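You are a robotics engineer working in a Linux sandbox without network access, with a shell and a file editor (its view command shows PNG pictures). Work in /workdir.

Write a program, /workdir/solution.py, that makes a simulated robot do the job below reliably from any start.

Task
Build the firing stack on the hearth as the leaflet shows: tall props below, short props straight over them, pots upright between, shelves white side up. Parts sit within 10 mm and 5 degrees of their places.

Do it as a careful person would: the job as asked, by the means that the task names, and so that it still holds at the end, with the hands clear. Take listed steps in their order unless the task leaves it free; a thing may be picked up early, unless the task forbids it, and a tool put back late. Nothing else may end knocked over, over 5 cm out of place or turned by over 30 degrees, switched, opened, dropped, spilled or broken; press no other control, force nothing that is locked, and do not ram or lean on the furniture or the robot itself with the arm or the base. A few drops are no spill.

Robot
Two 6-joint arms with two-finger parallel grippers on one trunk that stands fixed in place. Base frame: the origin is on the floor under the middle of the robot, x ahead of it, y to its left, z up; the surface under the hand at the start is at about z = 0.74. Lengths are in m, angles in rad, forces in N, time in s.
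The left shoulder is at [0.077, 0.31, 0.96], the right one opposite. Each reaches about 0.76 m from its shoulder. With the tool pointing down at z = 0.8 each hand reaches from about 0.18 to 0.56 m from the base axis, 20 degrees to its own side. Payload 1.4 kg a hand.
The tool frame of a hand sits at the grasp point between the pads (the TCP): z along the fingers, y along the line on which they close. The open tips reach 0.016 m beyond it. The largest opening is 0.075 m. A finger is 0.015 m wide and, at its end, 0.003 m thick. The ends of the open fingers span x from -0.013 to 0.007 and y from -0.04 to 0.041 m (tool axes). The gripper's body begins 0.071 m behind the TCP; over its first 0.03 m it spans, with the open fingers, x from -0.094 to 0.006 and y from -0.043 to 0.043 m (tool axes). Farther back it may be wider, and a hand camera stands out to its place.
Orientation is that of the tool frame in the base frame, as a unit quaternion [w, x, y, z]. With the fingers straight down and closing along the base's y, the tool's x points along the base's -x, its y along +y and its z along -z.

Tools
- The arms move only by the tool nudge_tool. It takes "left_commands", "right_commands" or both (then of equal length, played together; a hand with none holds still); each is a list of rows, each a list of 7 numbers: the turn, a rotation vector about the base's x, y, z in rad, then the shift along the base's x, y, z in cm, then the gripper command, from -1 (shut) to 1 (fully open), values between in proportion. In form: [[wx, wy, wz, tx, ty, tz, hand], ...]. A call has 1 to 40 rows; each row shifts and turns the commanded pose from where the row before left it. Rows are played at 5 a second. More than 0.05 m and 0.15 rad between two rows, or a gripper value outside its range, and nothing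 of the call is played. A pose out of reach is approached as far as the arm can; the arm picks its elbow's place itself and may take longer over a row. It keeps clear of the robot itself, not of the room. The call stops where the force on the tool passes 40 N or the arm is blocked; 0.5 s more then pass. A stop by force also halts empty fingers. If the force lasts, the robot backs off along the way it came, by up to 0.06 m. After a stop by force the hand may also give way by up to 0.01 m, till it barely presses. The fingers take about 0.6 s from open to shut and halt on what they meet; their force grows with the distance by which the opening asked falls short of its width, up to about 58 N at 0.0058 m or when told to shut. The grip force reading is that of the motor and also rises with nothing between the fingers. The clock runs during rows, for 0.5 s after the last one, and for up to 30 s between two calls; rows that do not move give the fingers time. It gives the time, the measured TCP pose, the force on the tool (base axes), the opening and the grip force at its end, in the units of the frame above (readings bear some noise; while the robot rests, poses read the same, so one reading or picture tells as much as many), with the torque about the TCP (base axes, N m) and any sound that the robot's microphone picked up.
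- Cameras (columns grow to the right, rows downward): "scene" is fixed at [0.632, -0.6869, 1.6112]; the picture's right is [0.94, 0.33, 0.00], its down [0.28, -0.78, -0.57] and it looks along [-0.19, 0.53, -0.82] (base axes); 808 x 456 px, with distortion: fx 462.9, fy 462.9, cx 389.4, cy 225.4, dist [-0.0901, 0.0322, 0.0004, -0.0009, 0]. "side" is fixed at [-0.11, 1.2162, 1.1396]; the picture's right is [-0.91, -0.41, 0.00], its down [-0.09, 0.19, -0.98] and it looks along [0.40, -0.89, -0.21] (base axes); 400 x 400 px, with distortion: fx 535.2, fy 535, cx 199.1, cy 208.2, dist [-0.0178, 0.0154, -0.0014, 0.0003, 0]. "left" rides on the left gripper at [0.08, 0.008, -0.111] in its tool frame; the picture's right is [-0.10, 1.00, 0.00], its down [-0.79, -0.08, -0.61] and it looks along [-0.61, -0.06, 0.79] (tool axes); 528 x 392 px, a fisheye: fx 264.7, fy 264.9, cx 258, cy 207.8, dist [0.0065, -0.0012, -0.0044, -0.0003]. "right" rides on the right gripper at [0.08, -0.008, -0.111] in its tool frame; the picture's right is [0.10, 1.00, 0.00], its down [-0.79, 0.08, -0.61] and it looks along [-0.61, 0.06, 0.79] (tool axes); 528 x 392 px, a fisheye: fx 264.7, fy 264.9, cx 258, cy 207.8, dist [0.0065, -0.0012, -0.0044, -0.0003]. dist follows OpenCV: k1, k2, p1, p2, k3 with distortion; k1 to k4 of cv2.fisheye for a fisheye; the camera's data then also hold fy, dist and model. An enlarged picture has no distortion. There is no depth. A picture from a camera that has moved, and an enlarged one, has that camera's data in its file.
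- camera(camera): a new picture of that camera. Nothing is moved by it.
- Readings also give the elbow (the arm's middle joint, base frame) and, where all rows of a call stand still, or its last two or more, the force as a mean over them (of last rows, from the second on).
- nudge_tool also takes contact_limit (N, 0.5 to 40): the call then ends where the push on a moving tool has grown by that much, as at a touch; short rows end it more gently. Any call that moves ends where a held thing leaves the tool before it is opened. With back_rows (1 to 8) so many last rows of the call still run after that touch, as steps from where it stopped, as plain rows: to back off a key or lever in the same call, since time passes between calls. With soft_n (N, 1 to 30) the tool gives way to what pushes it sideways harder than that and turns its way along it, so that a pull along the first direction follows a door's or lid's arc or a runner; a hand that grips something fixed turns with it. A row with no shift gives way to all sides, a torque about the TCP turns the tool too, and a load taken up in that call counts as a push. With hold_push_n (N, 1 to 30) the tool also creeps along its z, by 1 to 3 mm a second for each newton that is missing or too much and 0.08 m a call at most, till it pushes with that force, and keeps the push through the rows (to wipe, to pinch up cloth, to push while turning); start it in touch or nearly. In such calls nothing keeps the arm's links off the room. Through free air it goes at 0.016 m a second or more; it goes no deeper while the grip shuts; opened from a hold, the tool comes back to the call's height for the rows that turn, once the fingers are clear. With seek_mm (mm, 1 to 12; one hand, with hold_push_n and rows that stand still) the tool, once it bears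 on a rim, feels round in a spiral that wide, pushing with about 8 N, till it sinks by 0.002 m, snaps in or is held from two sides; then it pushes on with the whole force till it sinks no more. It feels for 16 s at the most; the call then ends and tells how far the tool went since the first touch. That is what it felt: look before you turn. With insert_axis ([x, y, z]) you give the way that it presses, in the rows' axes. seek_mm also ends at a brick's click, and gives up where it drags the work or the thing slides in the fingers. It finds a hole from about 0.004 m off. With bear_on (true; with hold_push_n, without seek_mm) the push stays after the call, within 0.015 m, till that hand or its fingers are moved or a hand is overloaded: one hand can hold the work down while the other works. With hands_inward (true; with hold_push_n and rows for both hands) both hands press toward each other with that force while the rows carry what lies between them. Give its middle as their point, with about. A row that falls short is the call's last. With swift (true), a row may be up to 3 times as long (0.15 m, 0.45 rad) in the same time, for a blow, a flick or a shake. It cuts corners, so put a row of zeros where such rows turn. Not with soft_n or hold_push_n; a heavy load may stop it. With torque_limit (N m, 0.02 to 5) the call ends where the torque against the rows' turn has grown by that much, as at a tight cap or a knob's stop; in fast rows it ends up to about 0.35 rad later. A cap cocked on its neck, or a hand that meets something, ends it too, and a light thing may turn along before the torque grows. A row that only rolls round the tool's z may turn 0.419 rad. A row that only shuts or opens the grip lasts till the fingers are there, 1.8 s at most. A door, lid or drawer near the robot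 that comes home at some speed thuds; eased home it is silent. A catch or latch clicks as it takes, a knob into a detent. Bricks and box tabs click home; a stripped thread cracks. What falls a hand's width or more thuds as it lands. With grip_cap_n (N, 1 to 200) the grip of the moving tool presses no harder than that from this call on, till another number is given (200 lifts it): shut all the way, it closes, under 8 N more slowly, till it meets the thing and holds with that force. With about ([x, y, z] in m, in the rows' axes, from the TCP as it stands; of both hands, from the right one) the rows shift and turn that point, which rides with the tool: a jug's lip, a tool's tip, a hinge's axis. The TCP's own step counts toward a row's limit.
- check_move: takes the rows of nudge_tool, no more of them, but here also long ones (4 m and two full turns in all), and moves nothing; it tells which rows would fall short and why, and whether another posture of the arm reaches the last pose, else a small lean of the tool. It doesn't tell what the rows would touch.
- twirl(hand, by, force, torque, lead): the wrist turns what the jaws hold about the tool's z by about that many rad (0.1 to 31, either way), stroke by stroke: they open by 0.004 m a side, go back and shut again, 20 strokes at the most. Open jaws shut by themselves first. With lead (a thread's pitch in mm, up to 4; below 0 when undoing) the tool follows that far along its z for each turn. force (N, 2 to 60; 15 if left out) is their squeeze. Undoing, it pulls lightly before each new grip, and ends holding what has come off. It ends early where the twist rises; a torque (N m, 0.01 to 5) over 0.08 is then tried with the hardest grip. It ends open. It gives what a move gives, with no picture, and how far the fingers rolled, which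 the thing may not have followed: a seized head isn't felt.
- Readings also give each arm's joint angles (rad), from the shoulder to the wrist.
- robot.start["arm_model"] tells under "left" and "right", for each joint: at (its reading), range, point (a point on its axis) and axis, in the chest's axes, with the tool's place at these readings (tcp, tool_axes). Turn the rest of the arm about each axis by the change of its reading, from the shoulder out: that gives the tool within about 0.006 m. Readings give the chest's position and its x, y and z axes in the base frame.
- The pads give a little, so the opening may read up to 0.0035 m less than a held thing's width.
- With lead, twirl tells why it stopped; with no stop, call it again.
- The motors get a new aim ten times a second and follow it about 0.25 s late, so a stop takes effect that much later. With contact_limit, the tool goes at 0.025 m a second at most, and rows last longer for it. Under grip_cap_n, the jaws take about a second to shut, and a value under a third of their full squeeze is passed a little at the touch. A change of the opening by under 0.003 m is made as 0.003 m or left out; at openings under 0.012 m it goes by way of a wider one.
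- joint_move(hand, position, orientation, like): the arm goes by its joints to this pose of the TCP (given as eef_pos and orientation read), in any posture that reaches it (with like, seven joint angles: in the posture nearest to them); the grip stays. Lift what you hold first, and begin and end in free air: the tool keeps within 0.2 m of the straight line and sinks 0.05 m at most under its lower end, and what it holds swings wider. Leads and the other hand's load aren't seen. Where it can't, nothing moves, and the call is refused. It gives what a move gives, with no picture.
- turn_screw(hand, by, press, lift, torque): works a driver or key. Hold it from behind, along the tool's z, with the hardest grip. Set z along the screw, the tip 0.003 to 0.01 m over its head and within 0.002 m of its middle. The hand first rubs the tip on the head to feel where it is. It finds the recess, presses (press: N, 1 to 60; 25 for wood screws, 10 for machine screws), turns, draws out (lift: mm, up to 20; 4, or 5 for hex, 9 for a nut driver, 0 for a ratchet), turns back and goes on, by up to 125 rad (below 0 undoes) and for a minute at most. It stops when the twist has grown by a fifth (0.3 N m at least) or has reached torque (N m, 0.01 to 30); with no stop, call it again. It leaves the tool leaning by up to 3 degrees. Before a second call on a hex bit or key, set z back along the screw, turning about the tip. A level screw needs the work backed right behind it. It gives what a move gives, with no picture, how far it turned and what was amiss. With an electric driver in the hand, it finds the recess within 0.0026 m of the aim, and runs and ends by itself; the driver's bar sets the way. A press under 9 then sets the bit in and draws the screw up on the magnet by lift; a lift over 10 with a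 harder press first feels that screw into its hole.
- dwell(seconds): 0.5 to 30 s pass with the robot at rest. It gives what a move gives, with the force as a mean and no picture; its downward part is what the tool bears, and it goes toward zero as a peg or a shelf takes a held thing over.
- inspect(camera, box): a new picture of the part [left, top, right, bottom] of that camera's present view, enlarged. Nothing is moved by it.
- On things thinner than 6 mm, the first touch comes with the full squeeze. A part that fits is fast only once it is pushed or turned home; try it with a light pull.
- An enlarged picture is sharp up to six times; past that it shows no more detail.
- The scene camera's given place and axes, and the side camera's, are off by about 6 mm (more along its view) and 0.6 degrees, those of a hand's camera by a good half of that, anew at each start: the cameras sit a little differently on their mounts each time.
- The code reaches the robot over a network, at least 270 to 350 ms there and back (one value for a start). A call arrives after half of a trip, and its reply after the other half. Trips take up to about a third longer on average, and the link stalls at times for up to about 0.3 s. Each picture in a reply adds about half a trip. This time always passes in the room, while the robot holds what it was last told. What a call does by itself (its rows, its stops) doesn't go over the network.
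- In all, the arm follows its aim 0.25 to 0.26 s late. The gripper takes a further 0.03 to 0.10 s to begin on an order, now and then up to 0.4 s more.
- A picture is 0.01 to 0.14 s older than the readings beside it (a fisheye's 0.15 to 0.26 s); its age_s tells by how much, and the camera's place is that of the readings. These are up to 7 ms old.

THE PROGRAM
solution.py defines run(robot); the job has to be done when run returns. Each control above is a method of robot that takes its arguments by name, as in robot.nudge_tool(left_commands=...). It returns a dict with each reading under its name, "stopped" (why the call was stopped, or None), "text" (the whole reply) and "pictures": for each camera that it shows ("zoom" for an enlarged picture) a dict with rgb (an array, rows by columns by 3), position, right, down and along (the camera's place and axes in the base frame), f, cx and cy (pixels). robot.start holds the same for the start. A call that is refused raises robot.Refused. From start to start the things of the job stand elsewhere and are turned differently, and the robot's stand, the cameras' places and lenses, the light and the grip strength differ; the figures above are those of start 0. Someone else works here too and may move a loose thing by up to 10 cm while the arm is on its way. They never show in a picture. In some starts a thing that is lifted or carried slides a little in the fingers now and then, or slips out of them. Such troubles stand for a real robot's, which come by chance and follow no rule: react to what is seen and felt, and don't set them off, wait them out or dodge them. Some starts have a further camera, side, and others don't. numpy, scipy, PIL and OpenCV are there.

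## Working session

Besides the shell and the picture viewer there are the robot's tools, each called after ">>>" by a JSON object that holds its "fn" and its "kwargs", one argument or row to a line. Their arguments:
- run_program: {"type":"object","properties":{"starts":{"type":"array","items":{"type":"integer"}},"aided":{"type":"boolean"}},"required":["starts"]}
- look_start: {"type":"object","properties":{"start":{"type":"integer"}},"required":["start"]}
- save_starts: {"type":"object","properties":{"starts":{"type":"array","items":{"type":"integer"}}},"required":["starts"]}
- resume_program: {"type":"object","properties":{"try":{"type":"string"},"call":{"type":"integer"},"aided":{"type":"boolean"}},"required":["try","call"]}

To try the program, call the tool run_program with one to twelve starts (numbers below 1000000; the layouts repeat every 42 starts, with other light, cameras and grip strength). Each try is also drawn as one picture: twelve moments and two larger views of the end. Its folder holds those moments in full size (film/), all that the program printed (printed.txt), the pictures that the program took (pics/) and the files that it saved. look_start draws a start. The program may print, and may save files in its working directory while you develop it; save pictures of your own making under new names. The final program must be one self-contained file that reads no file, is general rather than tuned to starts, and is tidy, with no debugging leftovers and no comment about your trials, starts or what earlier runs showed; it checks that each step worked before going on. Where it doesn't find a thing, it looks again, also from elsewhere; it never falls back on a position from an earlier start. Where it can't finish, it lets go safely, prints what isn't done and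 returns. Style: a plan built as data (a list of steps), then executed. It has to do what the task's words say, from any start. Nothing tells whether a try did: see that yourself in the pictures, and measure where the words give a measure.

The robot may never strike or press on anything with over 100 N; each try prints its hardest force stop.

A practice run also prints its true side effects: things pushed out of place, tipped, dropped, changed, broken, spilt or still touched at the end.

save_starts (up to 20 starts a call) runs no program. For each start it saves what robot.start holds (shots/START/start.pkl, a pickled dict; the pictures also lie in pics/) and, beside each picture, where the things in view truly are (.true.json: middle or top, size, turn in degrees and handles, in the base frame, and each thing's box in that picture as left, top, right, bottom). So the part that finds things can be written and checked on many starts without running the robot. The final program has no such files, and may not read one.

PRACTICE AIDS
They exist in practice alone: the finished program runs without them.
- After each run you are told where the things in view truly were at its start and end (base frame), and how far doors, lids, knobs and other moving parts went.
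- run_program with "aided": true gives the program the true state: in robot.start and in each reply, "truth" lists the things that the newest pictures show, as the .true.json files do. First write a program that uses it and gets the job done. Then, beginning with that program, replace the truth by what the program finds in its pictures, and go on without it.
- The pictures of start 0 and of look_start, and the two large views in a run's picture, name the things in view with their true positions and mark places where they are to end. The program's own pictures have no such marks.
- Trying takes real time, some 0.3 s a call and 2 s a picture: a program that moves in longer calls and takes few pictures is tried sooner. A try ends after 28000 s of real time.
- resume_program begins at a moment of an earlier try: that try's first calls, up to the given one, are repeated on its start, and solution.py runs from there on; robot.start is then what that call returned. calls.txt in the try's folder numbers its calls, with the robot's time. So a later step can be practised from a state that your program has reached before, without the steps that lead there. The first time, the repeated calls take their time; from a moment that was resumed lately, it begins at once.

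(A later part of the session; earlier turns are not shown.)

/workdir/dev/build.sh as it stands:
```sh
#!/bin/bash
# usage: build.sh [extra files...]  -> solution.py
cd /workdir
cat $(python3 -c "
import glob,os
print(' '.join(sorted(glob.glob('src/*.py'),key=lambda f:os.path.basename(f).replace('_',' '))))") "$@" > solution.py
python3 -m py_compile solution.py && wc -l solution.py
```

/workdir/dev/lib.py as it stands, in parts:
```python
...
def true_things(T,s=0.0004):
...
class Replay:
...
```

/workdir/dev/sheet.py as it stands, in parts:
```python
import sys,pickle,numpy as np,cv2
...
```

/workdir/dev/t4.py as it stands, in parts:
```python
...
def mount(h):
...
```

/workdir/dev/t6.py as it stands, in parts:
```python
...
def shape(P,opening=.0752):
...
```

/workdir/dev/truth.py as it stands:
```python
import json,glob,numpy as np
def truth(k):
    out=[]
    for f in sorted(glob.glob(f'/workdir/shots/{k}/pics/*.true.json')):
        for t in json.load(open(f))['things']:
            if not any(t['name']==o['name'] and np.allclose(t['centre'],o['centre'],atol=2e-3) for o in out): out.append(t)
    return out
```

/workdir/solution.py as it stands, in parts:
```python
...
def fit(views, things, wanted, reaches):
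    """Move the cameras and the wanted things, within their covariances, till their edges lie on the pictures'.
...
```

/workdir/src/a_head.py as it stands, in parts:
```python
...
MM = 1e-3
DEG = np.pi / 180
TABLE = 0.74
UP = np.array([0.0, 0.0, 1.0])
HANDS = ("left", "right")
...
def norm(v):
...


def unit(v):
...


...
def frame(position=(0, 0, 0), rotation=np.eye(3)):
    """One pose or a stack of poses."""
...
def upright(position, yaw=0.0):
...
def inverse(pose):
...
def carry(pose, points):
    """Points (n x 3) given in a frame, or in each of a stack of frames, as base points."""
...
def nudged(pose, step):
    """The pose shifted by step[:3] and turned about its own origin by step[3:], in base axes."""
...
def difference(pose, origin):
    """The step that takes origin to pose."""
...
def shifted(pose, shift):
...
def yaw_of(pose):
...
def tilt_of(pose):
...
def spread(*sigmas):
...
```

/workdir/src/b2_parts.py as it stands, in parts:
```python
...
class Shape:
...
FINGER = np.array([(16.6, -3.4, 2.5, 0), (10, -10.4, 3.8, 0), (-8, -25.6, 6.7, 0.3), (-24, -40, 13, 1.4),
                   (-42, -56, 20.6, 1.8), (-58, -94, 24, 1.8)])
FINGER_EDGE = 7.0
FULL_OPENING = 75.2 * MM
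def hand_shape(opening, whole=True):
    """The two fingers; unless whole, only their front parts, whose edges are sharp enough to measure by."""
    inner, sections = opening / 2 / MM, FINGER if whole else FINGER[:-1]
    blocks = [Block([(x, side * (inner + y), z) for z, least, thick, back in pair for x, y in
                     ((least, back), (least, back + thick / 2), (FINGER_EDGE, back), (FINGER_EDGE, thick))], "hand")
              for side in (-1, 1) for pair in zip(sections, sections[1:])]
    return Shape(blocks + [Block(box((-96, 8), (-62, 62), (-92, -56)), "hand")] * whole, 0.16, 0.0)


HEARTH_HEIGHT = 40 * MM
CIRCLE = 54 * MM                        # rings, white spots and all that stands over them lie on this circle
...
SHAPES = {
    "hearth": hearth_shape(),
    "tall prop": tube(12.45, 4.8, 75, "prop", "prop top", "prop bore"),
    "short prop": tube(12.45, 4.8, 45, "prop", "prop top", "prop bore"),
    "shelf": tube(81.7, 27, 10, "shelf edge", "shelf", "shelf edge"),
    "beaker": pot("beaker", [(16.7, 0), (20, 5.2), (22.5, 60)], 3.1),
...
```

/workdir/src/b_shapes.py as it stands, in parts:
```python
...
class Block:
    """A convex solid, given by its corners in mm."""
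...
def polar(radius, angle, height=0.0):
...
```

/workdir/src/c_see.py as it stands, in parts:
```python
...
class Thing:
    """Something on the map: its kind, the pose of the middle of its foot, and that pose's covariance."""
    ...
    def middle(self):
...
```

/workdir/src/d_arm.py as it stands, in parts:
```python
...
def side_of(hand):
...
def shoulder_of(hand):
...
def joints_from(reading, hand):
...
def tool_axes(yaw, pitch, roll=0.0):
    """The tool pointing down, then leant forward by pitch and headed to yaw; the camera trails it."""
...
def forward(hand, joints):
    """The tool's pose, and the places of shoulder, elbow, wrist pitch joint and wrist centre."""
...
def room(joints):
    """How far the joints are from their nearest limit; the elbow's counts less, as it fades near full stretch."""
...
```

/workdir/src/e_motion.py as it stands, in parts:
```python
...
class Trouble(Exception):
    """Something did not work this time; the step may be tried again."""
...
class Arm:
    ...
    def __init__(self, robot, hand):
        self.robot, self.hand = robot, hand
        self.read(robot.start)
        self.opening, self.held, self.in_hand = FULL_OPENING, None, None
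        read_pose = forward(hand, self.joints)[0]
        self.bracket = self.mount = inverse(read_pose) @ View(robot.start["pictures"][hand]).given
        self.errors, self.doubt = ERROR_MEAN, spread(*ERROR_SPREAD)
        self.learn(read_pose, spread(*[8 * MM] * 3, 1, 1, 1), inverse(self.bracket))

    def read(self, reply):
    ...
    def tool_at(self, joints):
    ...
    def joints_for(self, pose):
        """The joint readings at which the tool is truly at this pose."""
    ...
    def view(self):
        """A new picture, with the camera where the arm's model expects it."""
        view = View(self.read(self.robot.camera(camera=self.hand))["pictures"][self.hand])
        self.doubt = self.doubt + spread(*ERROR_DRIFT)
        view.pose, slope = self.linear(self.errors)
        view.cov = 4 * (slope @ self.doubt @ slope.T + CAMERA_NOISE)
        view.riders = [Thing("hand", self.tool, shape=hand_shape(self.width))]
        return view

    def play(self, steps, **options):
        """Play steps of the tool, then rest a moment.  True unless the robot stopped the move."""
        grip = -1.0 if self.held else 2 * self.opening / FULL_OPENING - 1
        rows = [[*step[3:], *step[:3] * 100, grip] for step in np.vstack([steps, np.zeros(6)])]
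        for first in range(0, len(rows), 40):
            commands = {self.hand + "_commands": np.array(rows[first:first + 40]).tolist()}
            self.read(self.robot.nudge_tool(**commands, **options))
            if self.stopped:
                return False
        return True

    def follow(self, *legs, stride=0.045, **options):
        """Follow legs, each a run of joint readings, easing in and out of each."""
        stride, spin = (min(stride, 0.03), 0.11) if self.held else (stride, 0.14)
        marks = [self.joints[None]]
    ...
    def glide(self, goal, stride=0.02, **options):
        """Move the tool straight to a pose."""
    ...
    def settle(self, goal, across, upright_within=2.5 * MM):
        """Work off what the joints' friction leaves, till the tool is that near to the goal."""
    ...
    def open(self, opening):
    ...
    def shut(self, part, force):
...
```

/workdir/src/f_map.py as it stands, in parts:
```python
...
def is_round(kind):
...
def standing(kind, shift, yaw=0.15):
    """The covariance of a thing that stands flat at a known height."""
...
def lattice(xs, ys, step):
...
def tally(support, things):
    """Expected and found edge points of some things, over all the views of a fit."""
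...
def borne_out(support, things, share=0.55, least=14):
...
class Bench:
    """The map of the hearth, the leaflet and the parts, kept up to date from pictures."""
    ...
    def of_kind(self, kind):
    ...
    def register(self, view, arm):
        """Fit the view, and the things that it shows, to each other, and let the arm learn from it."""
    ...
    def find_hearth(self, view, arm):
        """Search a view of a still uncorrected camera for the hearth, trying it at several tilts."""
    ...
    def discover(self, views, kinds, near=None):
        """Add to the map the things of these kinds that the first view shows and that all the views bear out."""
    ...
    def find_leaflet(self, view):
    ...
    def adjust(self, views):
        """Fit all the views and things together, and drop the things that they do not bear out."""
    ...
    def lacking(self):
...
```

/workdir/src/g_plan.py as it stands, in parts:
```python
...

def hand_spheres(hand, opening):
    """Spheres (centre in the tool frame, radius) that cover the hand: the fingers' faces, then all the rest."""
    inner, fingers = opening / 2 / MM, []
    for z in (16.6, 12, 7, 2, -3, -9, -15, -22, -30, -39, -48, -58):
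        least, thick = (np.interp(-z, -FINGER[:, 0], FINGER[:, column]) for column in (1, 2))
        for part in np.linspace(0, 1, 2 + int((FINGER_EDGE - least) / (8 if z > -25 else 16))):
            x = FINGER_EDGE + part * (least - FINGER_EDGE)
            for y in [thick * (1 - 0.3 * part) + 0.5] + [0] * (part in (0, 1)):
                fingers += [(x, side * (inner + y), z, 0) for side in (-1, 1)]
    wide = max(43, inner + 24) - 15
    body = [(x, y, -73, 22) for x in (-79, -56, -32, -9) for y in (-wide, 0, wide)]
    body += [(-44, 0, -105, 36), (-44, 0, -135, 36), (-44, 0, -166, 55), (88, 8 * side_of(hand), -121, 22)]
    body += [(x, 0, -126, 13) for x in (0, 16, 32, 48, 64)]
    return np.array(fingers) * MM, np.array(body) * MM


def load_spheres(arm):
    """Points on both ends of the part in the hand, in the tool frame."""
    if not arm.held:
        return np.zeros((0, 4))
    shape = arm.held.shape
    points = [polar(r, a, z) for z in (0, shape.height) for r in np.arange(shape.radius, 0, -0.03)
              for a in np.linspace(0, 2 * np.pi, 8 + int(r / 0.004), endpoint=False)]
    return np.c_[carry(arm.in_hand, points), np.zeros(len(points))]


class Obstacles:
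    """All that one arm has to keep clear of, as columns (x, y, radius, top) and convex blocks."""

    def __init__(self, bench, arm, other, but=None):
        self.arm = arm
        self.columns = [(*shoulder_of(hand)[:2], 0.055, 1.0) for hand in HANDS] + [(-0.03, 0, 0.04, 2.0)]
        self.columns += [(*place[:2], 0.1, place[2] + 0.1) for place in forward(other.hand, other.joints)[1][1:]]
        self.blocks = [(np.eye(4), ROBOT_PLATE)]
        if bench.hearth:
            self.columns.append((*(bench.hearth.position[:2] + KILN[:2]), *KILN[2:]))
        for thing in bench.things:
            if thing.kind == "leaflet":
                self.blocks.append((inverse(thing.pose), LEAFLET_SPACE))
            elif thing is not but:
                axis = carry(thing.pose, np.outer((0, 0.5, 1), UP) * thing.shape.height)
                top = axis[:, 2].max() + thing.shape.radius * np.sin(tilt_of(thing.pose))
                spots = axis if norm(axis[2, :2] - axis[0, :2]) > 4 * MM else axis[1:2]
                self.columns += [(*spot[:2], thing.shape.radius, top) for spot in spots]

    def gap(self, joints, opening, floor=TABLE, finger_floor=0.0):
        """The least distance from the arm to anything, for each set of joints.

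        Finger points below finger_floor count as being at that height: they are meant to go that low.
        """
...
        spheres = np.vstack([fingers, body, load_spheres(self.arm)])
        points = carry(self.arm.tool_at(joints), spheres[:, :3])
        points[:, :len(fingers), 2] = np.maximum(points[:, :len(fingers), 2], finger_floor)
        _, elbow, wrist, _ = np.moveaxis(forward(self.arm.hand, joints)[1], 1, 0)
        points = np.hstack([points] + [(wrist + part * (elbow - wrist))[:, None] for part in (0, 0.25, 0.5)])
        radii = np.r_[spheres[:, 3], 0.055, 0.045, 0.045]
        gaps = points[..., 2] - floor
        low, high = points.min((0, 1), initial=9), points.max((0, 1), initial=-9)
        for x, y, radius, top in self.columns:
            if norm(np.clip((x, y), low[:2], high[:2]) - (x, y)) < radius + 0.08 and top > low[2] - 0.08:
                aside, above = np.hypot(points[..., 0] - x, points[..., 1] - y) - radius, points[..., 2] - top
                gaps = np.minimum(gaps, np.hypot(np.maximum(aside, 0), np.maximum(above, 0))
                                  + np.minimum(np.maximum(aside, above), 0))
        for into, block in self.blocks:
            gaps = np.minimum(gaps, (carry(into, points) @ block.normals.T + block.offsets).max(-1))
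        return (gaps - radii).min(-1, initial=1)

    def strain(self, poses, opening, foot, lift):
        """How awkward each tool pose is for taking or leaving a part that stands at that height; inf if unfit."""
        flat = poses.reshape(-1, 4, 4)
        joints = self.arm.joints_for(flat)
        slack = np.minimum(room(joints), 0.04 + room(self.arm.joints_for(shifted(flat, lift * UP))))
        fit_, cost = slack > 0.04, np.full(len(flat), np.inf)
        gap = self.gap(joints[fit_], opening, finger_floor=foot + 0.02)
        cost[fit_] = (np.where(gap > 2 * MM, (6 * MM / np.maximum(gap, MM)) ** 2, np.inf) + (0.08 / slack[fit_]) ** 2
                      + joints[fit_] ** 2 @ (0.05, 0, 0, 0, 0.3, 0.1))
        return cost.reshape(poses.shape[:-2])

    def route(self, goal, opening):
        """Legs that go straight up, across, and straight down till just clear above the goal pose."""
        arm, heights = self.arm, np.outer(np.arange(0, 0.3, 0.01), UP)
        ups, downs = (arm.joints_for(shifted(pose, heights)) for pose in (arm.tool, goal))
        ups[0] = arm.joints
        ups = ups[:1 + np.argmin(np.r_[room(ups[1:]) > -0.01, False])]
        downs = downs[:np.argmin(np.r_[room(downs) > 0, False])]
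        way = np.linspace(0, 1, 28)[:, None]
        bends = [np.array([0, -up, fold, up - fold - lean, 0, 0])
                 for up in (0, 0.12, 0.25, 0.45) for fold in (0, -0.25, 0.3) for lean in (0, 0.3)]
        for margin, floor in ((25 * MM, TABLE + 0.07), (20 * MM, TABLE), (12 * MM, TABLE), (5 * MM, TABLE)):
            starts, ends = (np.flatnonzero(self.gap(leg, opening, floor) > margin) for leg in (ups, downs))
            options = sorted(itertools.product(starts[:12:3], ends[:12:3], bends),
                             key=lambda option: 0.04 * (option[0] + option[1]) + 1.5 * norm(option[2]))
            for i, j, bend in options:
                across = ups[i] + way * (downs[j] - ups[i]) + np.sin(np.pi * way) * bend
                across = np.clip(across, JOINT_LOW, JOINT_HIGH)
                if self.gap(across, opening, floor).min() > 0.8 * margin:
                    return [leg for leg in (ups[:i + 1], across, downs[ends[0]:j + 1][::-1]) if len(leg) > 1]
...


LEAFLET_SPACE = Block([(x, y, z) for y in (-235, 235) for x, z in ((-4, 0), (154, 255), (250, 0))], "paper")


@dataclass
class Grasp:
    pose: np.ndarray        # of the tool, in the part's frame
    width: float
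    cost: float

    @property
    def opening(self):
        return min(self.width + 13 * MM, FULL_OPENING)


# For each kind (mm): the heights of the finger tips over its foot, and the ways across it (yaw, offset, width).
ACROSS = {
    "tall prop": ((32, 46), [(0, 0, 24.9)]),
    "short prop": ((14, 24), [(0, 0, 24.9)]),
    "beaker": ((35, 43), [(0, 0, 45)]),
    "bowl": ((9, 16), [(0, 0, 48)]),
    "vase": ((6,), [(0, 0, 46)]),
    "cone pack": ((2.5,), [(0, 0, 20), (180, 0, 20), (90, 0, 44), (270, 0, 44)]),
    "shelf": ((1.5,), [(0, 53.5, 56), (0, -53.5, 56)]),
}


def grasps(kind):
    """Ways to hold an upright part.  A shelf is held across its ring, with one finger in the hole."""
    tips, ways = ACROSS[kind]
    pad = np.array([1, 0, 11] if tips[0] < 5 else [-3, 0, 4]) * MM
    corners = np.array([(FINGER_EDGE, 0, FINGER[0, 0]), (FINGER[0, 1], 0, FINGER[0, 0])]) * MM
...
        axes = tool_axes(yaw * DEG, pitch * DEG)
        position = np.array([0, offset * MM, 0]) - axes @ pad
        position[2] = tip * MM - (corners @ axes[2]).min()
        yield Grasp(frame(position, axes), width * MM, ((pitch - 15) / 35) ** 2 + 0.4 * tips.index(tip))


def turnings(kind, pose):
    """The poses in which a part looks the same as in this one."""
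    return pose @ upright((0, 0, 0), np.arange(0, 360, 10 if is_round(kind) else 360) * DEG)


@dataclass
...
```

```bash
cd /workdir && python3 - <<'E'
p='src/g_plan.py';s=open(p).read()
a=s.index('def hand_spheres');b=s.index('def load_spheres')
s=s[:a]+'''LEAFLET_SPACE = Block([(x, y, z) for y in (-235, 235) for x, z in ((-4, 0), (154, 255), (250, 0))], "paper")


def finger_spheres():
    """Points on the faces of the shut fingers: place in the tool frame, radius, and the way that each opens."""
    points = []
    for z in (16.6, 12, 7, 2, -3, -9, -15, -22, -30, -39, -48, -58):
        least, thick = (np.interp(-z, -FINGER[:, 0], FINGER[:, column]) for column in (1, 2))
        for part in np.linspace(0, 1, 2 + int((FINGER_EDGE - least) / (8 if z > -25 else 16))):
            x = FINGER_EDGE + part * (least - FINGER_EDGE)
            for y in [thick * (1 - 0.3 * part) + 0.5] + [0] * (part in (0, 1)):
                points += [(x * MM, side * y * MM, z * MM, 0, side) for side in (-1, 1)]
    return np.array(points)


def body_spheres():
    """The same for the rest of the hand: its body, the fingers' slides, the motors, the camera and its stalk."""
    spheres = [(x, y, -73, 21, 0) for x in (-79, -56, -32, -9) for y in (-28, 0, 28)]
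    spheres += [(x, 9 * side, -73, 21, side) for x in (-79, -56, -32, -9) for side in (-1, 1)]
    spheres += [(-44, 0, -105, 36, 0), (-44, 0, -135, 36, 0), (-44, 0, -166, 55, 0)]
    spheres += [(88, y, -121, 22, 0) for y in (-8, 8)] + [(x, 0, -126, 13, 0) for x in (0, 16, 32, 48, 64)]
    return np.array(spheres) * [MM, MM, MM, MM, 1]


FINGER_SPHERES, BODY_SPHERES = finger_spheres(), body_spheres()


'''+s[b:]
s=s.replace("np.zeros((0, 4))","np.zeros((0, 5))").replace("np.zeros(len(points))]","np.zeros((len(points), 2))]")
s=s.replace('''        fingers, body = hand_spheres(self.arm.hand, opening)
        spheres = np.vstack([fingers, body, load_spheres(self.arm)])
        points = carry(self.arm.tool_at(joints), spheres[:, :3])
        points[:, :len(fingers), 2] = np.maximum(points[:, :len(fingers), 2], finger_floor)
''','''        spheres = np.vstack([FINGER_SPHERES, BODY_SPHERES, load_spheres(self.arm)])
        slide = np.multiply.outer(opening / 2, np.outer(spheres[:, 4], (0, 1, 0)))
        points = carry(self.arm.tool_at(joints), spheres[:, :3] + slide)
        fingers = points[:, :len(FINGER_SPHERES), 2]
        np.maximum(fingers, finger_floor, out=fingers)
''')
s=s.replace("def __init__(self, bench, arm, other, but=None):","def __init__(self, bench, arm, other, but=(), stack_top=None):")
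s=s.replace("elif thing is not but:","elif thing not in but:")
s=s.replace('''        for thing in bench.things:
''','''        if stack_top:
            self.columns.append((*bench.hearth.position[:2], SHAPES["shelf"].radius, stack_top))
        for thing in bench.things:
''')
a=s.index('    def strain');b=s.index('    def route')
s=s[:a]+'''    def strain(self, poses, openings, foot, lift):
        """How awkward each tool pose is for taking or leaving a part whose foot is that high; inf if unfit."""
        flat, openings = poses.reshape(-1, 4, 4), np.broadcast_to(openings, poses.shape[:-2]).ravel()
        joints = self.arm.joints_for(flat)
        slack = np.minimum(room(joints), 0.03 + room(self.arm.joints_for(shifted(flat, lift * UP))))
        usable, cost = slack > 0.03, np.full(len(flat), np.inf)
        gap = self.gap(joints[usable], openings[usable], finger_floor=foot + 0.02)
        cost[usable] = (np.where(gap > 2 * MM, (6 * MM / np.maximum(gap, MM)) ** 2, np.inf)
                        + (0.07 / slack[usable]) ** 2 + joints[usable] ** 2 @ (0.05, 0, 0, 0, 0.3, 0.1))
        return cost.reshape(poses.shape[:-2])

'''+s[b:]
a=s.index('LEAFLET_SPACE = Block',s.index('def route'))
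s=s[:a]+'''@dataclass
class Grasp:
    pose: np.ndarray        # of the tool, in the part's frame
    width: float
    cost: float


# For each kind (mm): the heights of the finger tips over its foot, and the ways across it (yaw, offset, width).
ACROSS = {
    "tall prop": ((32, 46), [(0, 0, 24.9)]),
    "short prop": ((14, 24), [(0, 0, 24.9)]),
    "beaker": ((35, 43), [(0, 0, 45)]),
    "bowl": ((9, 16), [(0, 0, 48)]),
    "vase": ((6,), [(0, 0, 46)]),
    "cone pack": ((2.5,), [(0, 0, 20), (180, 0, 20), (90, 0, 44), (270, 0, 44)]),
    "shelf": ((1.5,), [(0, 53.5, 56), (0, -53.5, 56)]),
}
FINGER_ROOM = 13 * MM                   # by this much the fingers open wider than the part


def grasps_for(kind):
    """Ways to hold an upright part.  A shelf is held across its ring, with one finger in the hole."""
    tips, ways = ACROSS[kind]
    pad = np.array([1, 0, 11] if tips[0] < 5 else [-3, 0, 4]) * MM
    corners = np.array([(FINGER_EDGE, 0, FINGER[0, 0]), (FINGER[0, 1], 0, FINGER[0, 0])]) * MM
    for tip, (yaw, offset, width), pitch in itertools.product(tips, ways, (0, 10, 20, 30, 36, 42, 47, 52, 57)):
        axes = tool_axes(yaw * DEG, pitch * DEG)
        position = np.array([0, offset * MM, 0]) - axes @ pad
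        position[2] = tip * MM - (corners @ axes[2]).min()
        yield Grasp(frame(position, axes), width * MM, ((pitch - 15) / 35) ** 2 + 0.4 * tips.index(tip))


GRASPS = {kind: list(grasps_for(kind)) for kind in STOCK}
FULL_CIRCLE = np.arange(0, 360, 10) * DEG
SKEWS = np.arange(-30, 31, 10) * DEG    # closing fingers square up a cone pack that they meet this much askew


class Handlings:
    """The cost of each arm, grasp and turning of the part, for taking or leaving it at one pose."""

    def __init__(self, surroundings, kind, pose, taking, any_way_round=False):
        grasps = GRASPS[kind]
        widths = np.array([[grasp.width] for grasp in grasps])
        self.turns, extra = FULL_CIRCLE, 0
        if not is_round(kind) and not any_way_round:
            self.turns = SKEWS if taking else np.zeros(1)
            extra = (self.turns / np.where(widths < 0.03, 15 * DEG, 3 * DEG)) ** 2
            widths = widths + 2 * SHAPES[kind].radius * np.abs(np.sin(self.turns))
        self.openings = np.broadcast_to(np.minimum(widths + FINGER_ROOM, FULL_OPENING), (len(grasps), len(self.turns)))
        tools = pose @ upright((0, 0, 0), self.turns) @ np.array([grasp.pose for grasp in grasps])[:, None]
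        lift = 0.04 if taking else np.clip(0.93 - pose[2, 3], 0.04, 0.1)
        self.costs = np.array([each.strain(tools, self.openings, pose[2, 3], lift) for each in surroundings])
        self.costs += extra + np.array([[grasp.cost / 2] for grasp in grasps])
        self.pose, self.least = pose, self.costs.min(-1)


@dataclass
class Transfer:
    """One part taken and set down by one arm."""
    arm: Arm
    part: Thing
    grasp: Grasp
    turn: float             # of the grasp about the part's axis, when taking it
    opening: float
    end: np.ndarray         # the part's pose when set down, turned to suit the grasp

    @staticmethod
    def best(arms, part, take, leave):
        a, g = np.unravel_index((take.least + leave.least).argmin(), take.least.shape)
        first, last = take.costs[a, g].argmin(), leave.costs[a, g].argmin()
        return Transfer(arms[a], part, GRASPS[part.kind][g], take.turns[first], take.openings[g, first],
                        leave.pose @ upright((0, 0, 0), leave.turns[last]))


def stopover(bench, arms, part, take, leave, now, later):
    """The best transfer to a free spot on the bench from which the part can later go to its place, and its cost."""
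    spots = lattice((BENCH_FRONT + 0.05, 0.1), (-0.45, 0.45), 0.03) + bench.hearth.position
    others = [thing for thing in bench.things if thing is not part and thing.kind != "leaflet"]
    free = np.min([norm(spots[:, :2] - thing.middle[:2]) - thing.shape.radius for thing in others], 0)
    free -= part.shape.radius
    merit = np.minimum(free, 0.07) - 0.1 * norm(spots[:, :2] - (0.38, 0)) - 0.05 * norm(spots - part.position)
    merit[free < 0.02] = -np.inf
    best = (np.inf, None)
    for tried in range(14):
        if np.isinf(merit.max()) or best[0] < take.least.min() + leave.least.min() + 1 + 0.3 * tried:
            break
        spot = spots[merit.argmax()]
        merit[norm(spots - spot) < 0.06] = -np.inf
        down, up = (Handlings(around, part.kind, frame(spot), around is later, True) for around in (now, later))
        first, second = ((end.least[..., None] + there.costs).min((0, 1)) for end, there in ((take, down), (leave, up)))
        total = first + (second.min() if is_round(part.kind) else second)
        if total.min() < best[0]:
            down.costs[..., np.arange(len(total)) != total.argmin()] = np.inf
            down.least = down.costs.min(-1)
            best = (total.min(), Transfer.best(arms, part, take, down))
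    return best
'''
open(p,'w').write(s)
E
cat > src/h_job.py <<'E'


# ------------------------------------------------------------------------------------------ the job

@dataclass(frozen=True)
class Place:
    """A place in the stack: the kind that goes there, its bearing on the circle, and the height of its foot."""
    kind: str
    bearing: float | None   # degrees from the ring at the back; None for the middle
    level: float            # above the hearth's top

    def pose(self, hearth):
        spot = polar(0 if self.bearing is None else CIRCLE, (self.bearing or 0) * DEG, HEARTH_HEIGHT + self.level)
        return hearth.pose @ frame(spot)


def firing_stack():
    """The leaflet's places in its order; within a layer, those at the back come first."""
    places, level = [], 0.0
    for prop, ware in (("tall prop", "beaker"), ("short prop", "bowl")):
        places += [Place(prop, bearing, level) for bearing in (0, 120, 240)]
        places += [Place(ware, bearing, level) for bearing in (60, 300, 180)]
        level += SHAPES[prop].height
        places.append(Place("shelf", None, level))
        level += SHAPES["shelf"].height
    return places + [Place("cone pack", 90, level), Place("vase", 270, level)]


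STACK = firing_stack()
DETOUR = 3.0                            # the cost of setting a part down on the way
SQUEEZE = {"shelf": 45, "tall prop": 25, "short prop": 25, "cone pack": 15, "beaker": 12, "bowl": 12, "vase": 12}


class Job:
    def __init__(self, robot):
        self.arms = [Arm(robot, hand) for hand in HANDS]
        self.bench = Bench()
        self.placed = {}

    # ---- getting about

    def obstacles(self, arm, **options):
        return Obstacles(self.bench, arm, **options)

    def surroundings(self, **options):
        return [self.obstacles(arm, **options) for arm in self.arms]

    def travel(self, arm, goal):
        """Bring the tool to a pose, or as near above it as is clear; the other arm makes way first."""
        for other in self.arms:
            if other is not arm:
                self.park(other)
        if not arm.follow(*self.obstacles(arm).route(goal, arm.width if arm.held else max(arm.width, arm.opening))):
            raise Trouble(f"the {arm.hand} arm was stopped: {arm.stopped}")

    def park(self, arm):
        rest = resting(arm.hand)
        if np.abs(arm.joints - rest).max() > 0.1:
            if not arm.follow(*self.obstacles(arm).route(arm.tool_at(rest), max(arm.width, arm.opening))):
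                raise Trouble(f"the {arm.hand} arm was stopped: {arm.stopped}")

    # ---- looking

    def look(self, arm):
        view = arm.view()
        return view, self.bench.register(view, arm)

    def go_and_look(self, arm, point, heading=0.0, pitch=12 * DEG, distance=0.33):
        """Take a picture of a point from about that side, slant and distance."""
        bearing = np.arctan2(*(point - shoulder_of(arm.hand))[1::-1])
        choices = np.array(list(itertools.product(np.arange(-1.2, 1.21, 0.2), np.arange(0, 0.8, 0.12), (0.25, 0.29, 0.33, 0.38))))
        axes = tool_axes(bearing + choices[:, 0], choices[:, 1])
        poses = frame(point - axes @ arm.mount[:3, 3] - choices[:, 2:] * (axes @ unit(np.array([-0.25, 0, 1]))), axes)
        joints = arm.joints_for(poses)
        cost = np.square((choices - (heading, pitch, distance)) / (0.5, 0.3, 0.07)).sum(1)
        cost[(room(joints) < 0.06) | (self.obstacles(arm).gap(joints, FULL_OPENING, TABLE + 0.09) < 0.035)] = np.inf
        if np.isinf(cost.min()):
            raise Trouble("no place to look from")
        arm.opening = FULL_OPENING
        self.travel(arm, poses[cost.argmin()])
        return arm.view()

    def survey(self):
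        """Find the hearth, the leaflet and all the parts, and let both arms learn where they are."""
        bench, views = self.bench, []
        for x, arm in itertools.product((0.46, 0.55, 0.38), self.arms):
            if not bench.hearth:
                view = self.go_and_look(arm, np.array([x, 0.03 * side_of(arm.hand), TABLE]), 0.4 * side_of(arm.hand), distance=0.38)
                bench.find_hearth(view, arm)
                if bench.hearth:
                    bench.register(view, arm)
        if not bench.hearth:
            raise Trouble("the hearth was not found")
        for arm in self.arms:
            side = side_of(arm.hand)
            for x, y, heading in ((-0.02, 0.02, 0), (0.1, 0.1, 0.6), (-0.1, 0.2, -0.3), (0.12, 0.33, 0), (-0.05, 0.44, 0)):
                view = self.go_and_look(arm, bench.hearth.position + (x, side * y, 0), side * heading)
                arm.measure_fingers(view)
                if bench.register(view, arm):
                    views.insert(0, view)
                    if not bench.of_kind("leaflet"):
                        bench.find_leaflet(view)
                    bench.discover(views, bench.lacking())
        bench.adjust(views)
        for view in views:
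            bench.discover([view] + [other for other in views if other is not view], bench.lacking())

    # ---- choosing

    def loose(self, kind):
        return [part for part in self.bench.of_kind(kind) if part not in self.placed.values()]

    def choose(self, place):
        """The transfer to make next for this place: straight there, or first to a better spot on the bench."""
        parts = self.loose(place.kind)
        if not parts:
            raise Trouble(f"no {place.kind} was found")
        places = [place] + [other for other in STACK if other.kind == place.kind and other.level == place.level
                            and other != place and other not in self.placed]
        takes = [Handlings(self.surroundings(but=[part]), place.kind, part.pose, True) for part in parts]
        leaves = [Handlings(self.surroundings(), place.kind, p.pose(self.bench.hearth), False) for p in places]
        direct = np.array([[(take.least + leave.least).min() for leave in leaves] for take in takes])
        costs = np.minimum(direct, [[take.least.min() + leave.least.min() + DETOUR for leave in leaves] for take in takes])
        costs[:, 1:] = np.minimum(costs[:, 1:], 20)
        first = min(itertools.permutations(range(len(parts))), key=lambda order: costs[order[:len(places)], range(min(len(parts), len(places)))].sum())[0]
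        part, take = parts[first], takes[first]
        if costs[first, 0] < direct[first, 0]:
            around = self.surroundings(but=[part])
            cost, transfer = stopover(self.bench, self.arms, part, take, leaves[0], around, list(around))
            if cost + 1 < direct[first, 0]:
                return transfer, False
        if np.isinf(direct[first, 0]):
            raise Trouble(f"no way to grasp the {place.kind}")
        return Transfer.best(self.arms, part, take, leaves[0]), True

    def hemmed_in(self):
        """A transfer that brings forward a part which the growing stack would put out of reach, if there is one."""
        open_places = [place for place in STACK if place not in self.placed]
        for kind in list(dict.fromkeys(place.kind for place in open_places))[1:]:
            turn_ = max(i for i, place in enumerate(STACK) if place.kind == kind)
            top = TABLE + HEARTH_HEIGHT + max(p.level + SHAPES[p.kind].height for p in STACK[:turn_])
            gone = [part for other in STOCK if all(p.kind != other for p in STACK[turn_:]) for part in self.loose(other)]
            for part in self.loose(kind):
                later = self.surroundings(but=gone + [part], stack_top=top)
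                then = Handlings(later, kind, part.pose, True).least.min()
                if then > DETOUR and kind != "shelf":
                    now = self.surroundings(but=[part])
                    take = Handlings(now, kind, part.pose, True)
                    if take.least.min() + 1.5 < then:
                        leave = Handlings(later[:0] + self.surroundings(), kind, STACK[turn_].pose(self.bench.hearth), False)
                        transfer = stopover(self.bench, self.arms, part, take, leave, now, later)[1]
                        if transfer:
                            return transfer
        return None
E
python3 - <<'E'
p='/workdir/src/g_plan.py';s=open(p).read()
s=s.replace("def __init__(self, bench, arm, other, but=(), stack_top=None):","def __init__(self, bench, arm, but=(), stack_top=None):")
s=s.replace('''        self.columns += [(*place[:2], 0.1, place[2] + 0.1) for place in forward(other.hand, other.joints)[1][1:]]
''','''        other = HANDS[arm.hand == "left"]
        self.columns += [(*place[:2], 0.08, place[2] + 0.08) for place in forward(other, resting(other))[1][1:]]
''')
s=s.replace('''def load_spheres''','''def resting(hand):
    """The joints at which an arm waits, turned away to its own side."""
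    return np.array([0.9 * side_of(hand), 0.0, 1.7, 1.2, 0.0, 0.0])


def load_spheres''')
open(p,'w').write(s)
E
cat > dev/t17.py <<'E'
from lib import *
H=np.load('hearths.npy')
def setup(k):
    J=Job(Replay(k));B=J.bench;B.hearth=Thing('hearth',upright([H[k,1],H[k,2],TABLE]));B.things=[B.hearth]+true_things(truth(k))
    B.things.append(Thing('leaflet',pickle.load(open('leaflets.pkl','rb')).get(k,upright([H[k,1]+.25,H[k,2]+.05,TABLE]))))
    for a in J.arms:a.joints=resting(a.hand)
    return J
def do(J,m,out,tag):
    a=m.arm;goal=m.part.pose@upright((0,0,0),m.turn)@m.grasp.pose
    for o in J.arms:
        if o is not a:o.joints=resting(o.hand)
    O=J.obstacles(a,but=[m.part]);g=[O.gap(a.joints_for(p)[None],m.opening,finger_floor=z+.02)[0]*1e3 for p,z in ((goal,m.part.position[2]),(m.end@m.grasp.pose,m.end[2,3]))]
    rr=''
    try:
        L=J.obstacles(a).route(goal,m.opening);a.joints=a.joints_for(goal);a.held=m.part;a.in_hand=inverse(m.grasp.pose);J.bench.things.remove(m.part)
        L=J.obstacles(a).route(m.end@m.grasp.pose,m.grasp.width)
    except Trouble as e: rr=' NOROUTE%d'%bool(a.held)
    if a.held: J.bench.things.append(m.part)
    a.held=None;a.joints=a.joints_for(m.end@m.grasp.pose);m.part.pose=m.end
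    if tag or rr or min(g)<6: out.append(f"{tag}{m.part.kind}{a.hand[0].upper()} p{180-tilt_of(m.grasp.pose)/DEG:.0f} g{g[0]:.0f}/{g[1]:.0f}{rr}"+(f' skew{m.turn/DEG:.0f}' if m.part.kind=='cone pack' else ''))
if __name__=='__main__':
  for k in map(int,sys.argv[1:]):
    J=setup(k);out=[];t0=time.time();last=None
    for pl in STACK:
        if not J.loose(pl.kind): J.placed[pl]=None;continue
        try:
            if pl.kind!=last:
                for _ in range(3):
                    m=J.hemmed_in()
                    if not m:break
                    do(J,m,out,'EARLY ')
            last=pl.kind
            for _ in range(3):
                m,direct=J.choose(pl);do(J,m,out,'' if direct else 'RELAY ')
                if direct:J.placed[pl]=m.part;break
            else: out.append('FAIL loop')
        except Trouble as e: out.append('FAIL '+str(e));J.placed[pl]=None
    print(k,'%.0fs'%(time.time()-t0),' | '.join(out),flush=True)
E
cd dev; export OMP_NUM_THREADS=1; (python3 t17.py $(seq 0 19) > /tmp/a.txt 2>&1 & python3 t17.py $(seq 20 39) > /tmp/b.txt 2>&1; wait); cat /tmp/a.txt /tmp/b.txt | cut -c1-250
```

```text
0 5s 
1 4s vaseR p52 g5/20
2 5s 
3 5s EARLY cone packL p20 g4/20 skew10
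4 4s RELAY cone packL p10 g20/20 skew0
5 4s 
6 3s 
7 3s 
8 5s 
9 3s 
10 3s RELAY beakerR p20 g35/35 | vaseR p52 g5/20
11 4s short propR p42 g3/20
12 4s 
13 5s 
14 3s 
15 5s 
16 4s 
17 4s RELAY cone packL p36 g20/20 skew0
18 4s 
19 5s EARLY bowlL p36 g11/20
20 4s 
21 4s 
22 5s EARLY beakerR p42 g9/36
23 6s 
24 5s 
25 4s 
26 5s short propR p42 g6/20
27 5s bowlR p42 g5/14
28 5s 
29 5s EARLY bowlR p36 g7/14
30 6s 
31 4s 
32 4s 
33 6s 
34 5s 
35 4s 
36 3s FAIL no way to grasp the cone pack
37 4s 
38 4s RELAY cone packL p36 g20/20 skew0
39 5s 
```

```bash
cd /workdir && python3 - <<'E'
p='src/e_motion.py';s=open(p).read()
s=s.replace('''        view.riders = [Thing("hand", self.tool, shape=hand_shape(self.width))]
        return view
''','''        view.riders = [Thing("hand", self.tool, shape=hand_shape(self.width))]
        if self.held:
            self.held.pose = self.tool @ self.in_hand
            view.riders.append(self.held)
        return view

    def measure_fingers(self, view):
        """Find the open fingers in a picture, which tells how the camera sits on this hand."""
        hand = view.riders[0]
        fingers = Thing("hand", view.pose @ inverse(self.mount), spread(*[5 * MM] * 3, *[0.3 * DEG] * 3),
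                        hand_shape(self.width, whole=False))
        cov, view.cov, view.riders = view.cov, FIXED, [fingers]
        if borne_out(fit([view], [], [fingers], [10, 8, 5, 3, 2])[0], [fingers], 0.3, 40):
            self.mounts.append(difference(inverse(fingers.pose) @ view.pose, self.bracket))
            self.mount = nudged(self.bracket, np.median(self.mounts, 0))
        hand.pose, view.cov, view.riders = view.pose @ inverse(self.mount), cov, [hand]
''')
s=s.replace("self.opening, self.held, self.in_hand = FULL_OPENING, None, None","self.opening, self.held, self.in_hand, self.mounts = FULL_OPENING, None, None, []")
open(p,'w').write(s)
p='src/b2_parts.py';s=open(p).read()
s=s.replace('''    """The two fingers; unless whole, only their front parts, whose edges are sharp enough to measure by."""
    inner, sections = opening / 2 / MM, FINGER if whole else FINGER[:-1]
''','''    """The two fingers and, if whole, a rough body behind them."""
    inner = opening / 2 / MM
''').replace("zip(sections, sections[1:])]\n    return Shape(blocks","zip(FINGER, FINGER[1:])]\n    return Shape(blocks")
open(p,'w').write(s)
E
cat > src/i_skills.py <<'E'

    # ---- taking and setting down

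    def confirm(self, arm, part):
        """Look at a loose part; if it is no longer where the map has it, find it again."""
        view, support = self.look(arm)
        if not borne_out(support, [part], 0.45):
            self.bench.things.remove(part)
            self.bench.discover([view], [part.kind], near=part.position)
            raise Trouble(f"the {part.kind} is not where it was")

    def take(self, transfer):
        arm, part, grasp = transfer.arm, transfer.part, transfer.grasp
        hold = upright((0, 0, 0), transfer.turn) @ grasp.pose
        arm.opening = transfer.opening
        self.travel(arm, part.pose @ hold)
        self.confirm(arm, part)
        above = shifted(part.pose @ hold, max(arm.tool[2, 3] - (part.pose @ hold)[2, 3] - 0.01, 0) * UP)
        arm.settle(above, 1.5 * MM, 0.02)
        arm.glide(shifted(part.pose @ hold, 3 * MM * UP), contact_limit=12)
        self.confirm(arm, part)
        arm.settle(part.pose @ hold, 1.5 * MM, 1 * MM)
        in_hand = inverse(arm.tool) @ part.pose @ upright((0, 0, 0), transfer.turn)
        in_hand[1, 3] = inverse(grasp.pose)[1, 3]
        arm.shut(part, SQUEEZE[part.kind])
        if abs(arm.width - grasp.width + 1.5 * MM) > 4 * MM:
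            arm.open(transfer.opening)
            raise Trouble(f"the fingers closed to {arm.width / MM:.0f} mm on the {part.kind}")
        arm.in_hand = in_hand
        self.bench.things.remove(part)

    def check_load(self, arm):
        """Look at the part in the hand and at what lies below it."""
        part, tool = arm.held, arm.tool
        lever = np.cross(tool[:3, :3].T, (tool @ arm.in_hand)[:3, 3] - tool[:3, 3]).T
        slack = np.block([[tool[:3, :3], lever], [np.zeros((3, 3)), tool[:3, :3]]])
        part.cov = slack @ spread(1.5 * MM, 0.5 * MM, 1.5 * MM, 0.7 * DEG, 2 * DEG, 0.7 * DEG) @ slack.T
        view, support = self.look(arm)
        if borne_out(support, [part], 0.4):
            arm.in_hand = arm.mount @ inverse(view.pose) @ part.pose
        return support

    def put(self, transfer):
        arm, part, end = transfer.arm, transfer.part, transfer.end

        def tool_for(height):
            return shifted(end, height * UP) @ inverse(arm.in_hand)

        def foot_height():
            return (arm.tool @ arm.in_hand)[2, 3] - end[2, 3]

        self.travel(arm, tool_for(0))
        self.check_load(arm)
        arm.settle(tool_for(foot_height() - 0.01), 1.5 * MM, 0.02)
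        arm.glide(tool_for(10 * MM), contact_limit=12)
        self.check_load(arm)
        arm.settle(tool_for(7 * MM), 1.0 * MM, 2.5 * MM)
        arm.glide(tool_for(-1 * MM), stride=0.005)
        for _ in range(3):
            if foot_height() < 0.5 * MM:
                break
            arm.glide(shifted(arm.tool, -2.5 * MM * UP), stride=0.005)
        part.pose = upright([*(arm.tool @ arm.in_hand)[:2, 3], end[2, 3]], yaw_of(end))
        part.cov = standing(part.kind, 2 * MM, 3 * DEG)
        arm.open(transfer.grasp.width + 10 * MM)
        self.bench.things.append(part)
        arm.glide(shifted(arm.tool, np.clip(0.93 - end[2, 3], 0.04, 0.06) * UP))
        self.confirm(arm, part)

    # ---- the steps

    def make_room(self):
        for _ in range(4):
            transfer = self.hemmed_in()
            if not transfer:
                return
            self.take(transfer)
            self.put(transfer)

    def fill(self, place):
        for _ in range(3):
            transfer, direct = self.choose(place)
            self.take(transfer)
            self.put(transfer)
            if direct:
                self.placed[place] = transfer.part
                return
        raise Trouble(f"the {place.kind} could not be brought to its place")

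    def clear(self):
        for arm in self.arms:
            self.park(arm)


def build_plan():
    plan = [(Job.survey,)]
    for _, layer in itertools.groupby(STACK, key=lambda place: place.kind):
        plan += [(Job.make_room,)] + [(Job.fill, place) for place in layer]
    return plan + [(Job.clear,)]


def run(robot):
    job = Job(robot)
    for action, *details in build_plan():
        for _ in range(3):
            try:
                action(job, *details)
                break
            except Trouble as trouble:
                print(trouble)
                if any(arm.held for arm in job.arms):
                    return
        else:
            return
E
cat > dev/dbg.py <<'E'


# ======================================================================== development logging
import pickle, time, traceback
np.set_printoptions(precision=1, suppress=True, linewidth=200)
_LOG = []; _run = run; _JOB = []; _T = [0.0, None]
_KIND={'tall kiln prop':'tall prop','short kiln prop':'short prop','raw blue beaker':'beaker','raw pink bowl':'bowl','kiln shelf':'shelf','raw green vase':'vase','cone pack':'cone pack'}
_U = np.r_[[1e3] * 3, [1 / DEG] * 3]
class _Spy:
    def __init__(s, r): s.r = r; s.start = r.start; s.Refused = r.Refused; s.n = 0; s.pics = 0
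    def __getattr__(s, name):
        f = getattr(s.r, name)
        def g(**k):
            r = f(**k); s.n += 1; _T[0] = r.get('time', 0)
            if name in ('camera', 'inspect'): _T[1] = r.get('truth'); s.pics += 1
            _LOG.append((name, k, r))
            if name == 'nudge_tool' and _JOB:
                h = 'left' if 'left_commands' in k else 'right'; a = _JOB[0].arms[h == 'right']; R = np.array(k[h + '_commands']); j = joints_from(r, h)
                T = a.tool_at(j)
                print(f"   #{s.n} t{_T[0]:.0f} {h[0]} n{len(R)} cmd", R[:, 3:6].sum(0) * 10, 'did', difference(T, a.tool)[:3] * 1e3, 'at', T[:3, 3] * 1e3, 'F', np.array(r[h + '_contact_force']), f"w{r[h+'_width']*1e3:.1f} g{r[h+'_finger_force']}", r['stopped'] or '', *[l for l in r['text'].split('\n') if 'ound' in l or 'hud' in l])
            return r
        return g
def _wrap(cls, name, after=None, before=None):
    f = getattr(cls, name)
    def g(*a, **k):
        if before: before(*a, **k)
        r = f(*a, **k)
        if after: after(r, *a, **k)
        return r
    setattr(cls, name, g)
def _true(t):
    c = [o for o in (_T[1] or []) if _KIND.get(o['name']) == t.kind]
    if not c: return ''
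    H = _JOB[0].bench.hearth.position; G = np.array([round(H[0] / .05 + .2) * .05 - .01, round(H[1] / .05) * .05, TABLE]); m = t.middle - H + G
    o = min(c, key=lambda o: norm(np.array(o['centre']) - m)); return f"err{(m - o['centre']) * 1e3} tilt {tilt_of(t.pose) / DEG:.1f}/{o['tilt']}" + (f" yaw {yaw_of(t.pose)/DEG:.0f}/{o['yaw']}" if t.kind == 'cone pack' else '')
_S = {}
def _reg0(b, v, a): _S['p'] = v.pose
def _reg(s, b, v, a):
    _S['s'] = s; _S['v'] = v
    _LOG.append(('view', dict(pose=v.pose, things=[(t.kind, t.pose) for t in b.things], held=a.held and (a.held.kind, a.held.pose), hand=a.hand, mount=a.mount, width=a.width), None))
    low = [(t.kind, c) for (_, t), c in s.items() if c[0] > 20 and c[1] < .5 * c[0]]
    print(f"   look{len([1 for e in _LOG if e[0] == 'view']) - 1} {a.hand[0]}", tally(s, b.things), 'corr', difference(v.pose @ inverse(a.mount), _S['p'] @ inverse(a.mount)) * _U, 'LOW' if low else '', *low)
_wrap(Bench, 'register', _reg, _reg0)
_wrap(Job, '__init__', lambda r, j, *a: _JOB.append(j))
_wrap(Bench, 'discover', lambda r, *a, **k: r and print('   found', [(t.kind, (t.position[:2] * 1e3).round().tolist(), _true(t)) for t in r]))
_wrap(Job, 'survey', lambda r, j: print('SURVEY lacking', j.bench.lacking(), 'hearth', j.bench.hearth.position * 1e3, f'{yaw_of(j.bench.hearth.pose) / DEG:.1f}', 'leaflet', [((t.position - j.bench.hearth.position) * 1e3, round(yaw_of(t.pose) / DEG)) for t in j.bench.of_kind('leaflet')], 'mounts', *[np.array(a.mounts)[:, :3] * 1e3 for a in j.arms]))
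_wrap(Job, 'confirm', lambda r, j, a, p: print('   confirm', p.kind, tally(_S['s'], [p]), 'rel', (p.position - j.bench.hearth.position) * 1e3, _true(p)))
_wrap(Job, 'check_load', lambda r, j, a: print('   load', tally(_S['s'], [a.held]), 'slid', difference(a.tool @ a.in_hand, a.tool @ _S['ih']) * _U, _true(a.held)) if a.held else None, lambda j, a: _S.update(ih=a.in_hand))
_wrap(Job, 'take', None, lambda j, t: print(f"TAKE {t.part.kind} {t.arm.hand} pitch {180 - tilt_of(t.grasp.pose) / DEG:.0f} at", t.part.position * 1e3, f'cpu {time.process_time():.0f}'))
_wrap(Job, 'put', lambda r, j, t: print(f"DONE {t.part.kind} off", difference(t.part.pose, t.end) * _U), lambda j, t: print('PUT', t.end[:3, 3] * 1e3))
def run(robot):
    spy = _Spy(robot)
    try: _run(spy)
    except Exception: traceback.print_exc(file=__import__('sys').stdout)
    for e in _LOG:
        if e[2]: e[2].pop('text', None)
    pickle.dump((robot.start, _LOG), open('log.pkl', 'wb'))
    print(' ' * 3000); print('END calls', spy.n, 'pics', spy.pics, 'placed', len(_JOB[0].placed), f'cpu {time.process_time():.0f}')
E
dev/build.sh dev/dbg.py
```

```text
1434 solution.py
```

>>> {"fn": "run_program", "kwargs": {
  "starts": [0],
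  "aided": true
}}

```text
start 0: the program ran to its end; ended at 9 s after 3 calls; force stops 0; side effects: none; picture: runs/010_start0/film.png
truly, at the start (base frame, m): tall kiln prop middle [0.329, 0.054, 0.777], turned -98.0 degrees; raw blue beaker middle [0.303, -0.019, 0.77], turned 114.0 degrees; tall kiln prop middle [0.283, 0.244, 0.777], turned -96.0 degrees; raw blue beaker middle [0.315, -0.306, 0.77], turned -15.0 degrees; tall kiln prop middle [0.327, 0.358, 0.777], turned -52.0 degrees; raw blue beaker middle [0.475, -0.376, 0.77], turned 133.0 degrees; kiln shelf middle [0.474, 0.194, 0.759], turned -120.0 degrees; short kiln prop middle [0.315, 0.133, 0.762], turned -112.0 degrees; raw pink bowl middle [0.411, 0.364, 0.756], turned 73.0 degrees; short kiln prop middle [0.354, -0.112, 0.762], turned -90.0 degrees; raw pink bowl middle [0.438, 0.469, 0.756], turned -86.0 degrees; short kiln prop middle [0.285, -0.185, 0.762], turned 16.0 degrees; raw pink bowl middle [0.568, -0.367, 0.756], turned 18.0 degrees; kiln shelf middle [0.485, -0.192, 0.759], turned -103.0 degrees; raw green vase middle [0.421, -0.507, 0.771], turned -38.0 degrees; cone pack middle [0.592, 0.385, 0.765], turned 125.0 degrees
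truly, at the end (base frame, m): tall kiln prop middle [0.329, 0.054, 0.777], turned -98.0 degrees; raw blue beaker middle [0.303, -0.019, 0.77], turned 114.0 degrees; tall kiln prop middle [0.283, 0.244, 0.777], turned -96.0 degrees; raw blue beaker middle [0.315, -0.306, 0.77], turned -15.0 degrees; tall kiln prop middle [0.327, 0.358, 0.777], turned -52.0 degrees; raw blue beaker middle [0.475, -0.376, 0.77], turned 133.0 degrees; kiln shelf middle [0.474, 0.194, 0.759], turned -120.0 degrees; short kiln prop middle [0.315, 0.133, 0.762], turned -112.0 degrees; raw pink bowl middle [0.411, 0.364, 0.756], turned 73.0 degrees; short kiln prop middle [0.354, -0.112, 0.762], turned -90.0 degrees; raw pink bowl middle [0.438, 0.469, 0.756], turned -86.0 degrees; short kiln prop middle [0.285, -0.185, 0.762], turned 16.0 degrees; raw pink bowl middle [0.568, -0.367, 0.756], turned 18.0 degrees; kiln shelf middle [0.485, -0.192, 0.759], turned -103.0 degrees; raw green vase middle [0.421, -0.507, 0.771], turned -38.0 degrees; cone pack middle [0.592, 0.385, 0.765], turned 125.0 degrees
                                                                                                                                                                                                                                                                                                                                                                                                                                                                                                                                                                                                                                                                                                                                                                                                                                                                                                                                                                                                                                                                                                                                                                                                                                                                                                                                                   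                                                                                                                                                                                                                                                                                                                                                                                                                                                                                                                                                                                                                                                                                                                                                                                                                                                                                                                                                                                                                                                                                                                                                                                                              
END calls 3 pics 1 placed 0 cpu 0
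```

```bash
cd /workdir && cut -c1-220 runs/010_start0/printed.txt | tail -22; wc -l src/*
```

```text
  File "solution.py", line 1369, in run
    action(job, *details)
    ~~~~~~^^^^^^^^^^^^^^^
  File "solution.py", line 1403, in g
    r = f(*a, **k)
  File "solution.py", line 1196, in survey
    view = self.go_and_look(arm, np.array([x, 0.03 * side_of(arm.hand), TABLE]), 0.4 * side_of(arm.hand), distance=0.38)
  File "solution.py", line 1189, in go_and_look
    return arm.view()
           ~~~~~~~~^^
  File "solution.py", line 630, in view
    view = View(self.read(self.robot.camera(camera=self.hand))["pictures"][self.hand])
                ~~~~~~~~~^^^^^^^^^^^^^^^^^^^^^^^^^^^^^^^^^^^^^
  File "solution.py", line 591, in read
    self.joints, self.width = joints_from(reply, self.hand), reply[self.hand + "_width"]
                              ~~~~~~~~~~~^^^^^^^^^^^^^^^^^^
  File "solution.py", line 509, in joints_from
    q, side = reading[hand + "_joint angles"], side_of(hand)
              ~~~~~~~^^^^^^^^^^^^^^^^^^^^^^^^
KeyError: 'left_joint angles'
                                                                                                                                                                                                                            
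END calls 3 pics 1 placed 0 cpu 0
   88 src/a_head.py
   81 src/b2_parts.py
   95 src/b_shapes.py
  223 src/c_see.py
   74 src/d_arm.py
  137 src/e_motion.py
  185 src/f_map.py
  225 src/g_plan.py
  154 src/h_job.py
  114 src/i_skills.py
 1376 total
```

```bash
cd /workdir && sed -i 's/view = View(self.read(self.robot.camera(camera=self.hand))\["pictures"\]\[self.hand\])/view = View(self.robot.camera(camera=self.hand)["pictures"][self.hand])/' src/e_motion.py && python3 -c "
import pickle
s,L=pickle.load(open('runs/010_start0/log.pkl','rb'))
print(L[-1][2].keys(), L[-1][2]['pictures']['left'].keys(), L[-2][2].keys())" && dev/build.sh dev/dbg.py
```

```text
dict_keys(['stopped', 'taken', 'truth', 'pictures']) dict_keys(['position', 'right', 'down', 'along', 'f', 'cx', 'cy', 'fy', 'dist', 'model', 'age_s', 'rgb']) dict_keys(['stopped', 'time', 'left_eef_pos', 'left_orientation', 'left_contact_force', 'left_wrist_torque', 'left_width', 'left_finger_force', 'left_joint angles', 'left_elbow', 'right_eef_pos', 'right_orientation', 'right_contact_force', 'right_wrist_torque', 'right_width', 'right_finger_force', 'right_joint angles', 'right_elbow', "left joints allow a turn about the tool's z of", 'chest position', 'chest axes', 'truth', 'pictures'])
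1434 solution.py
```

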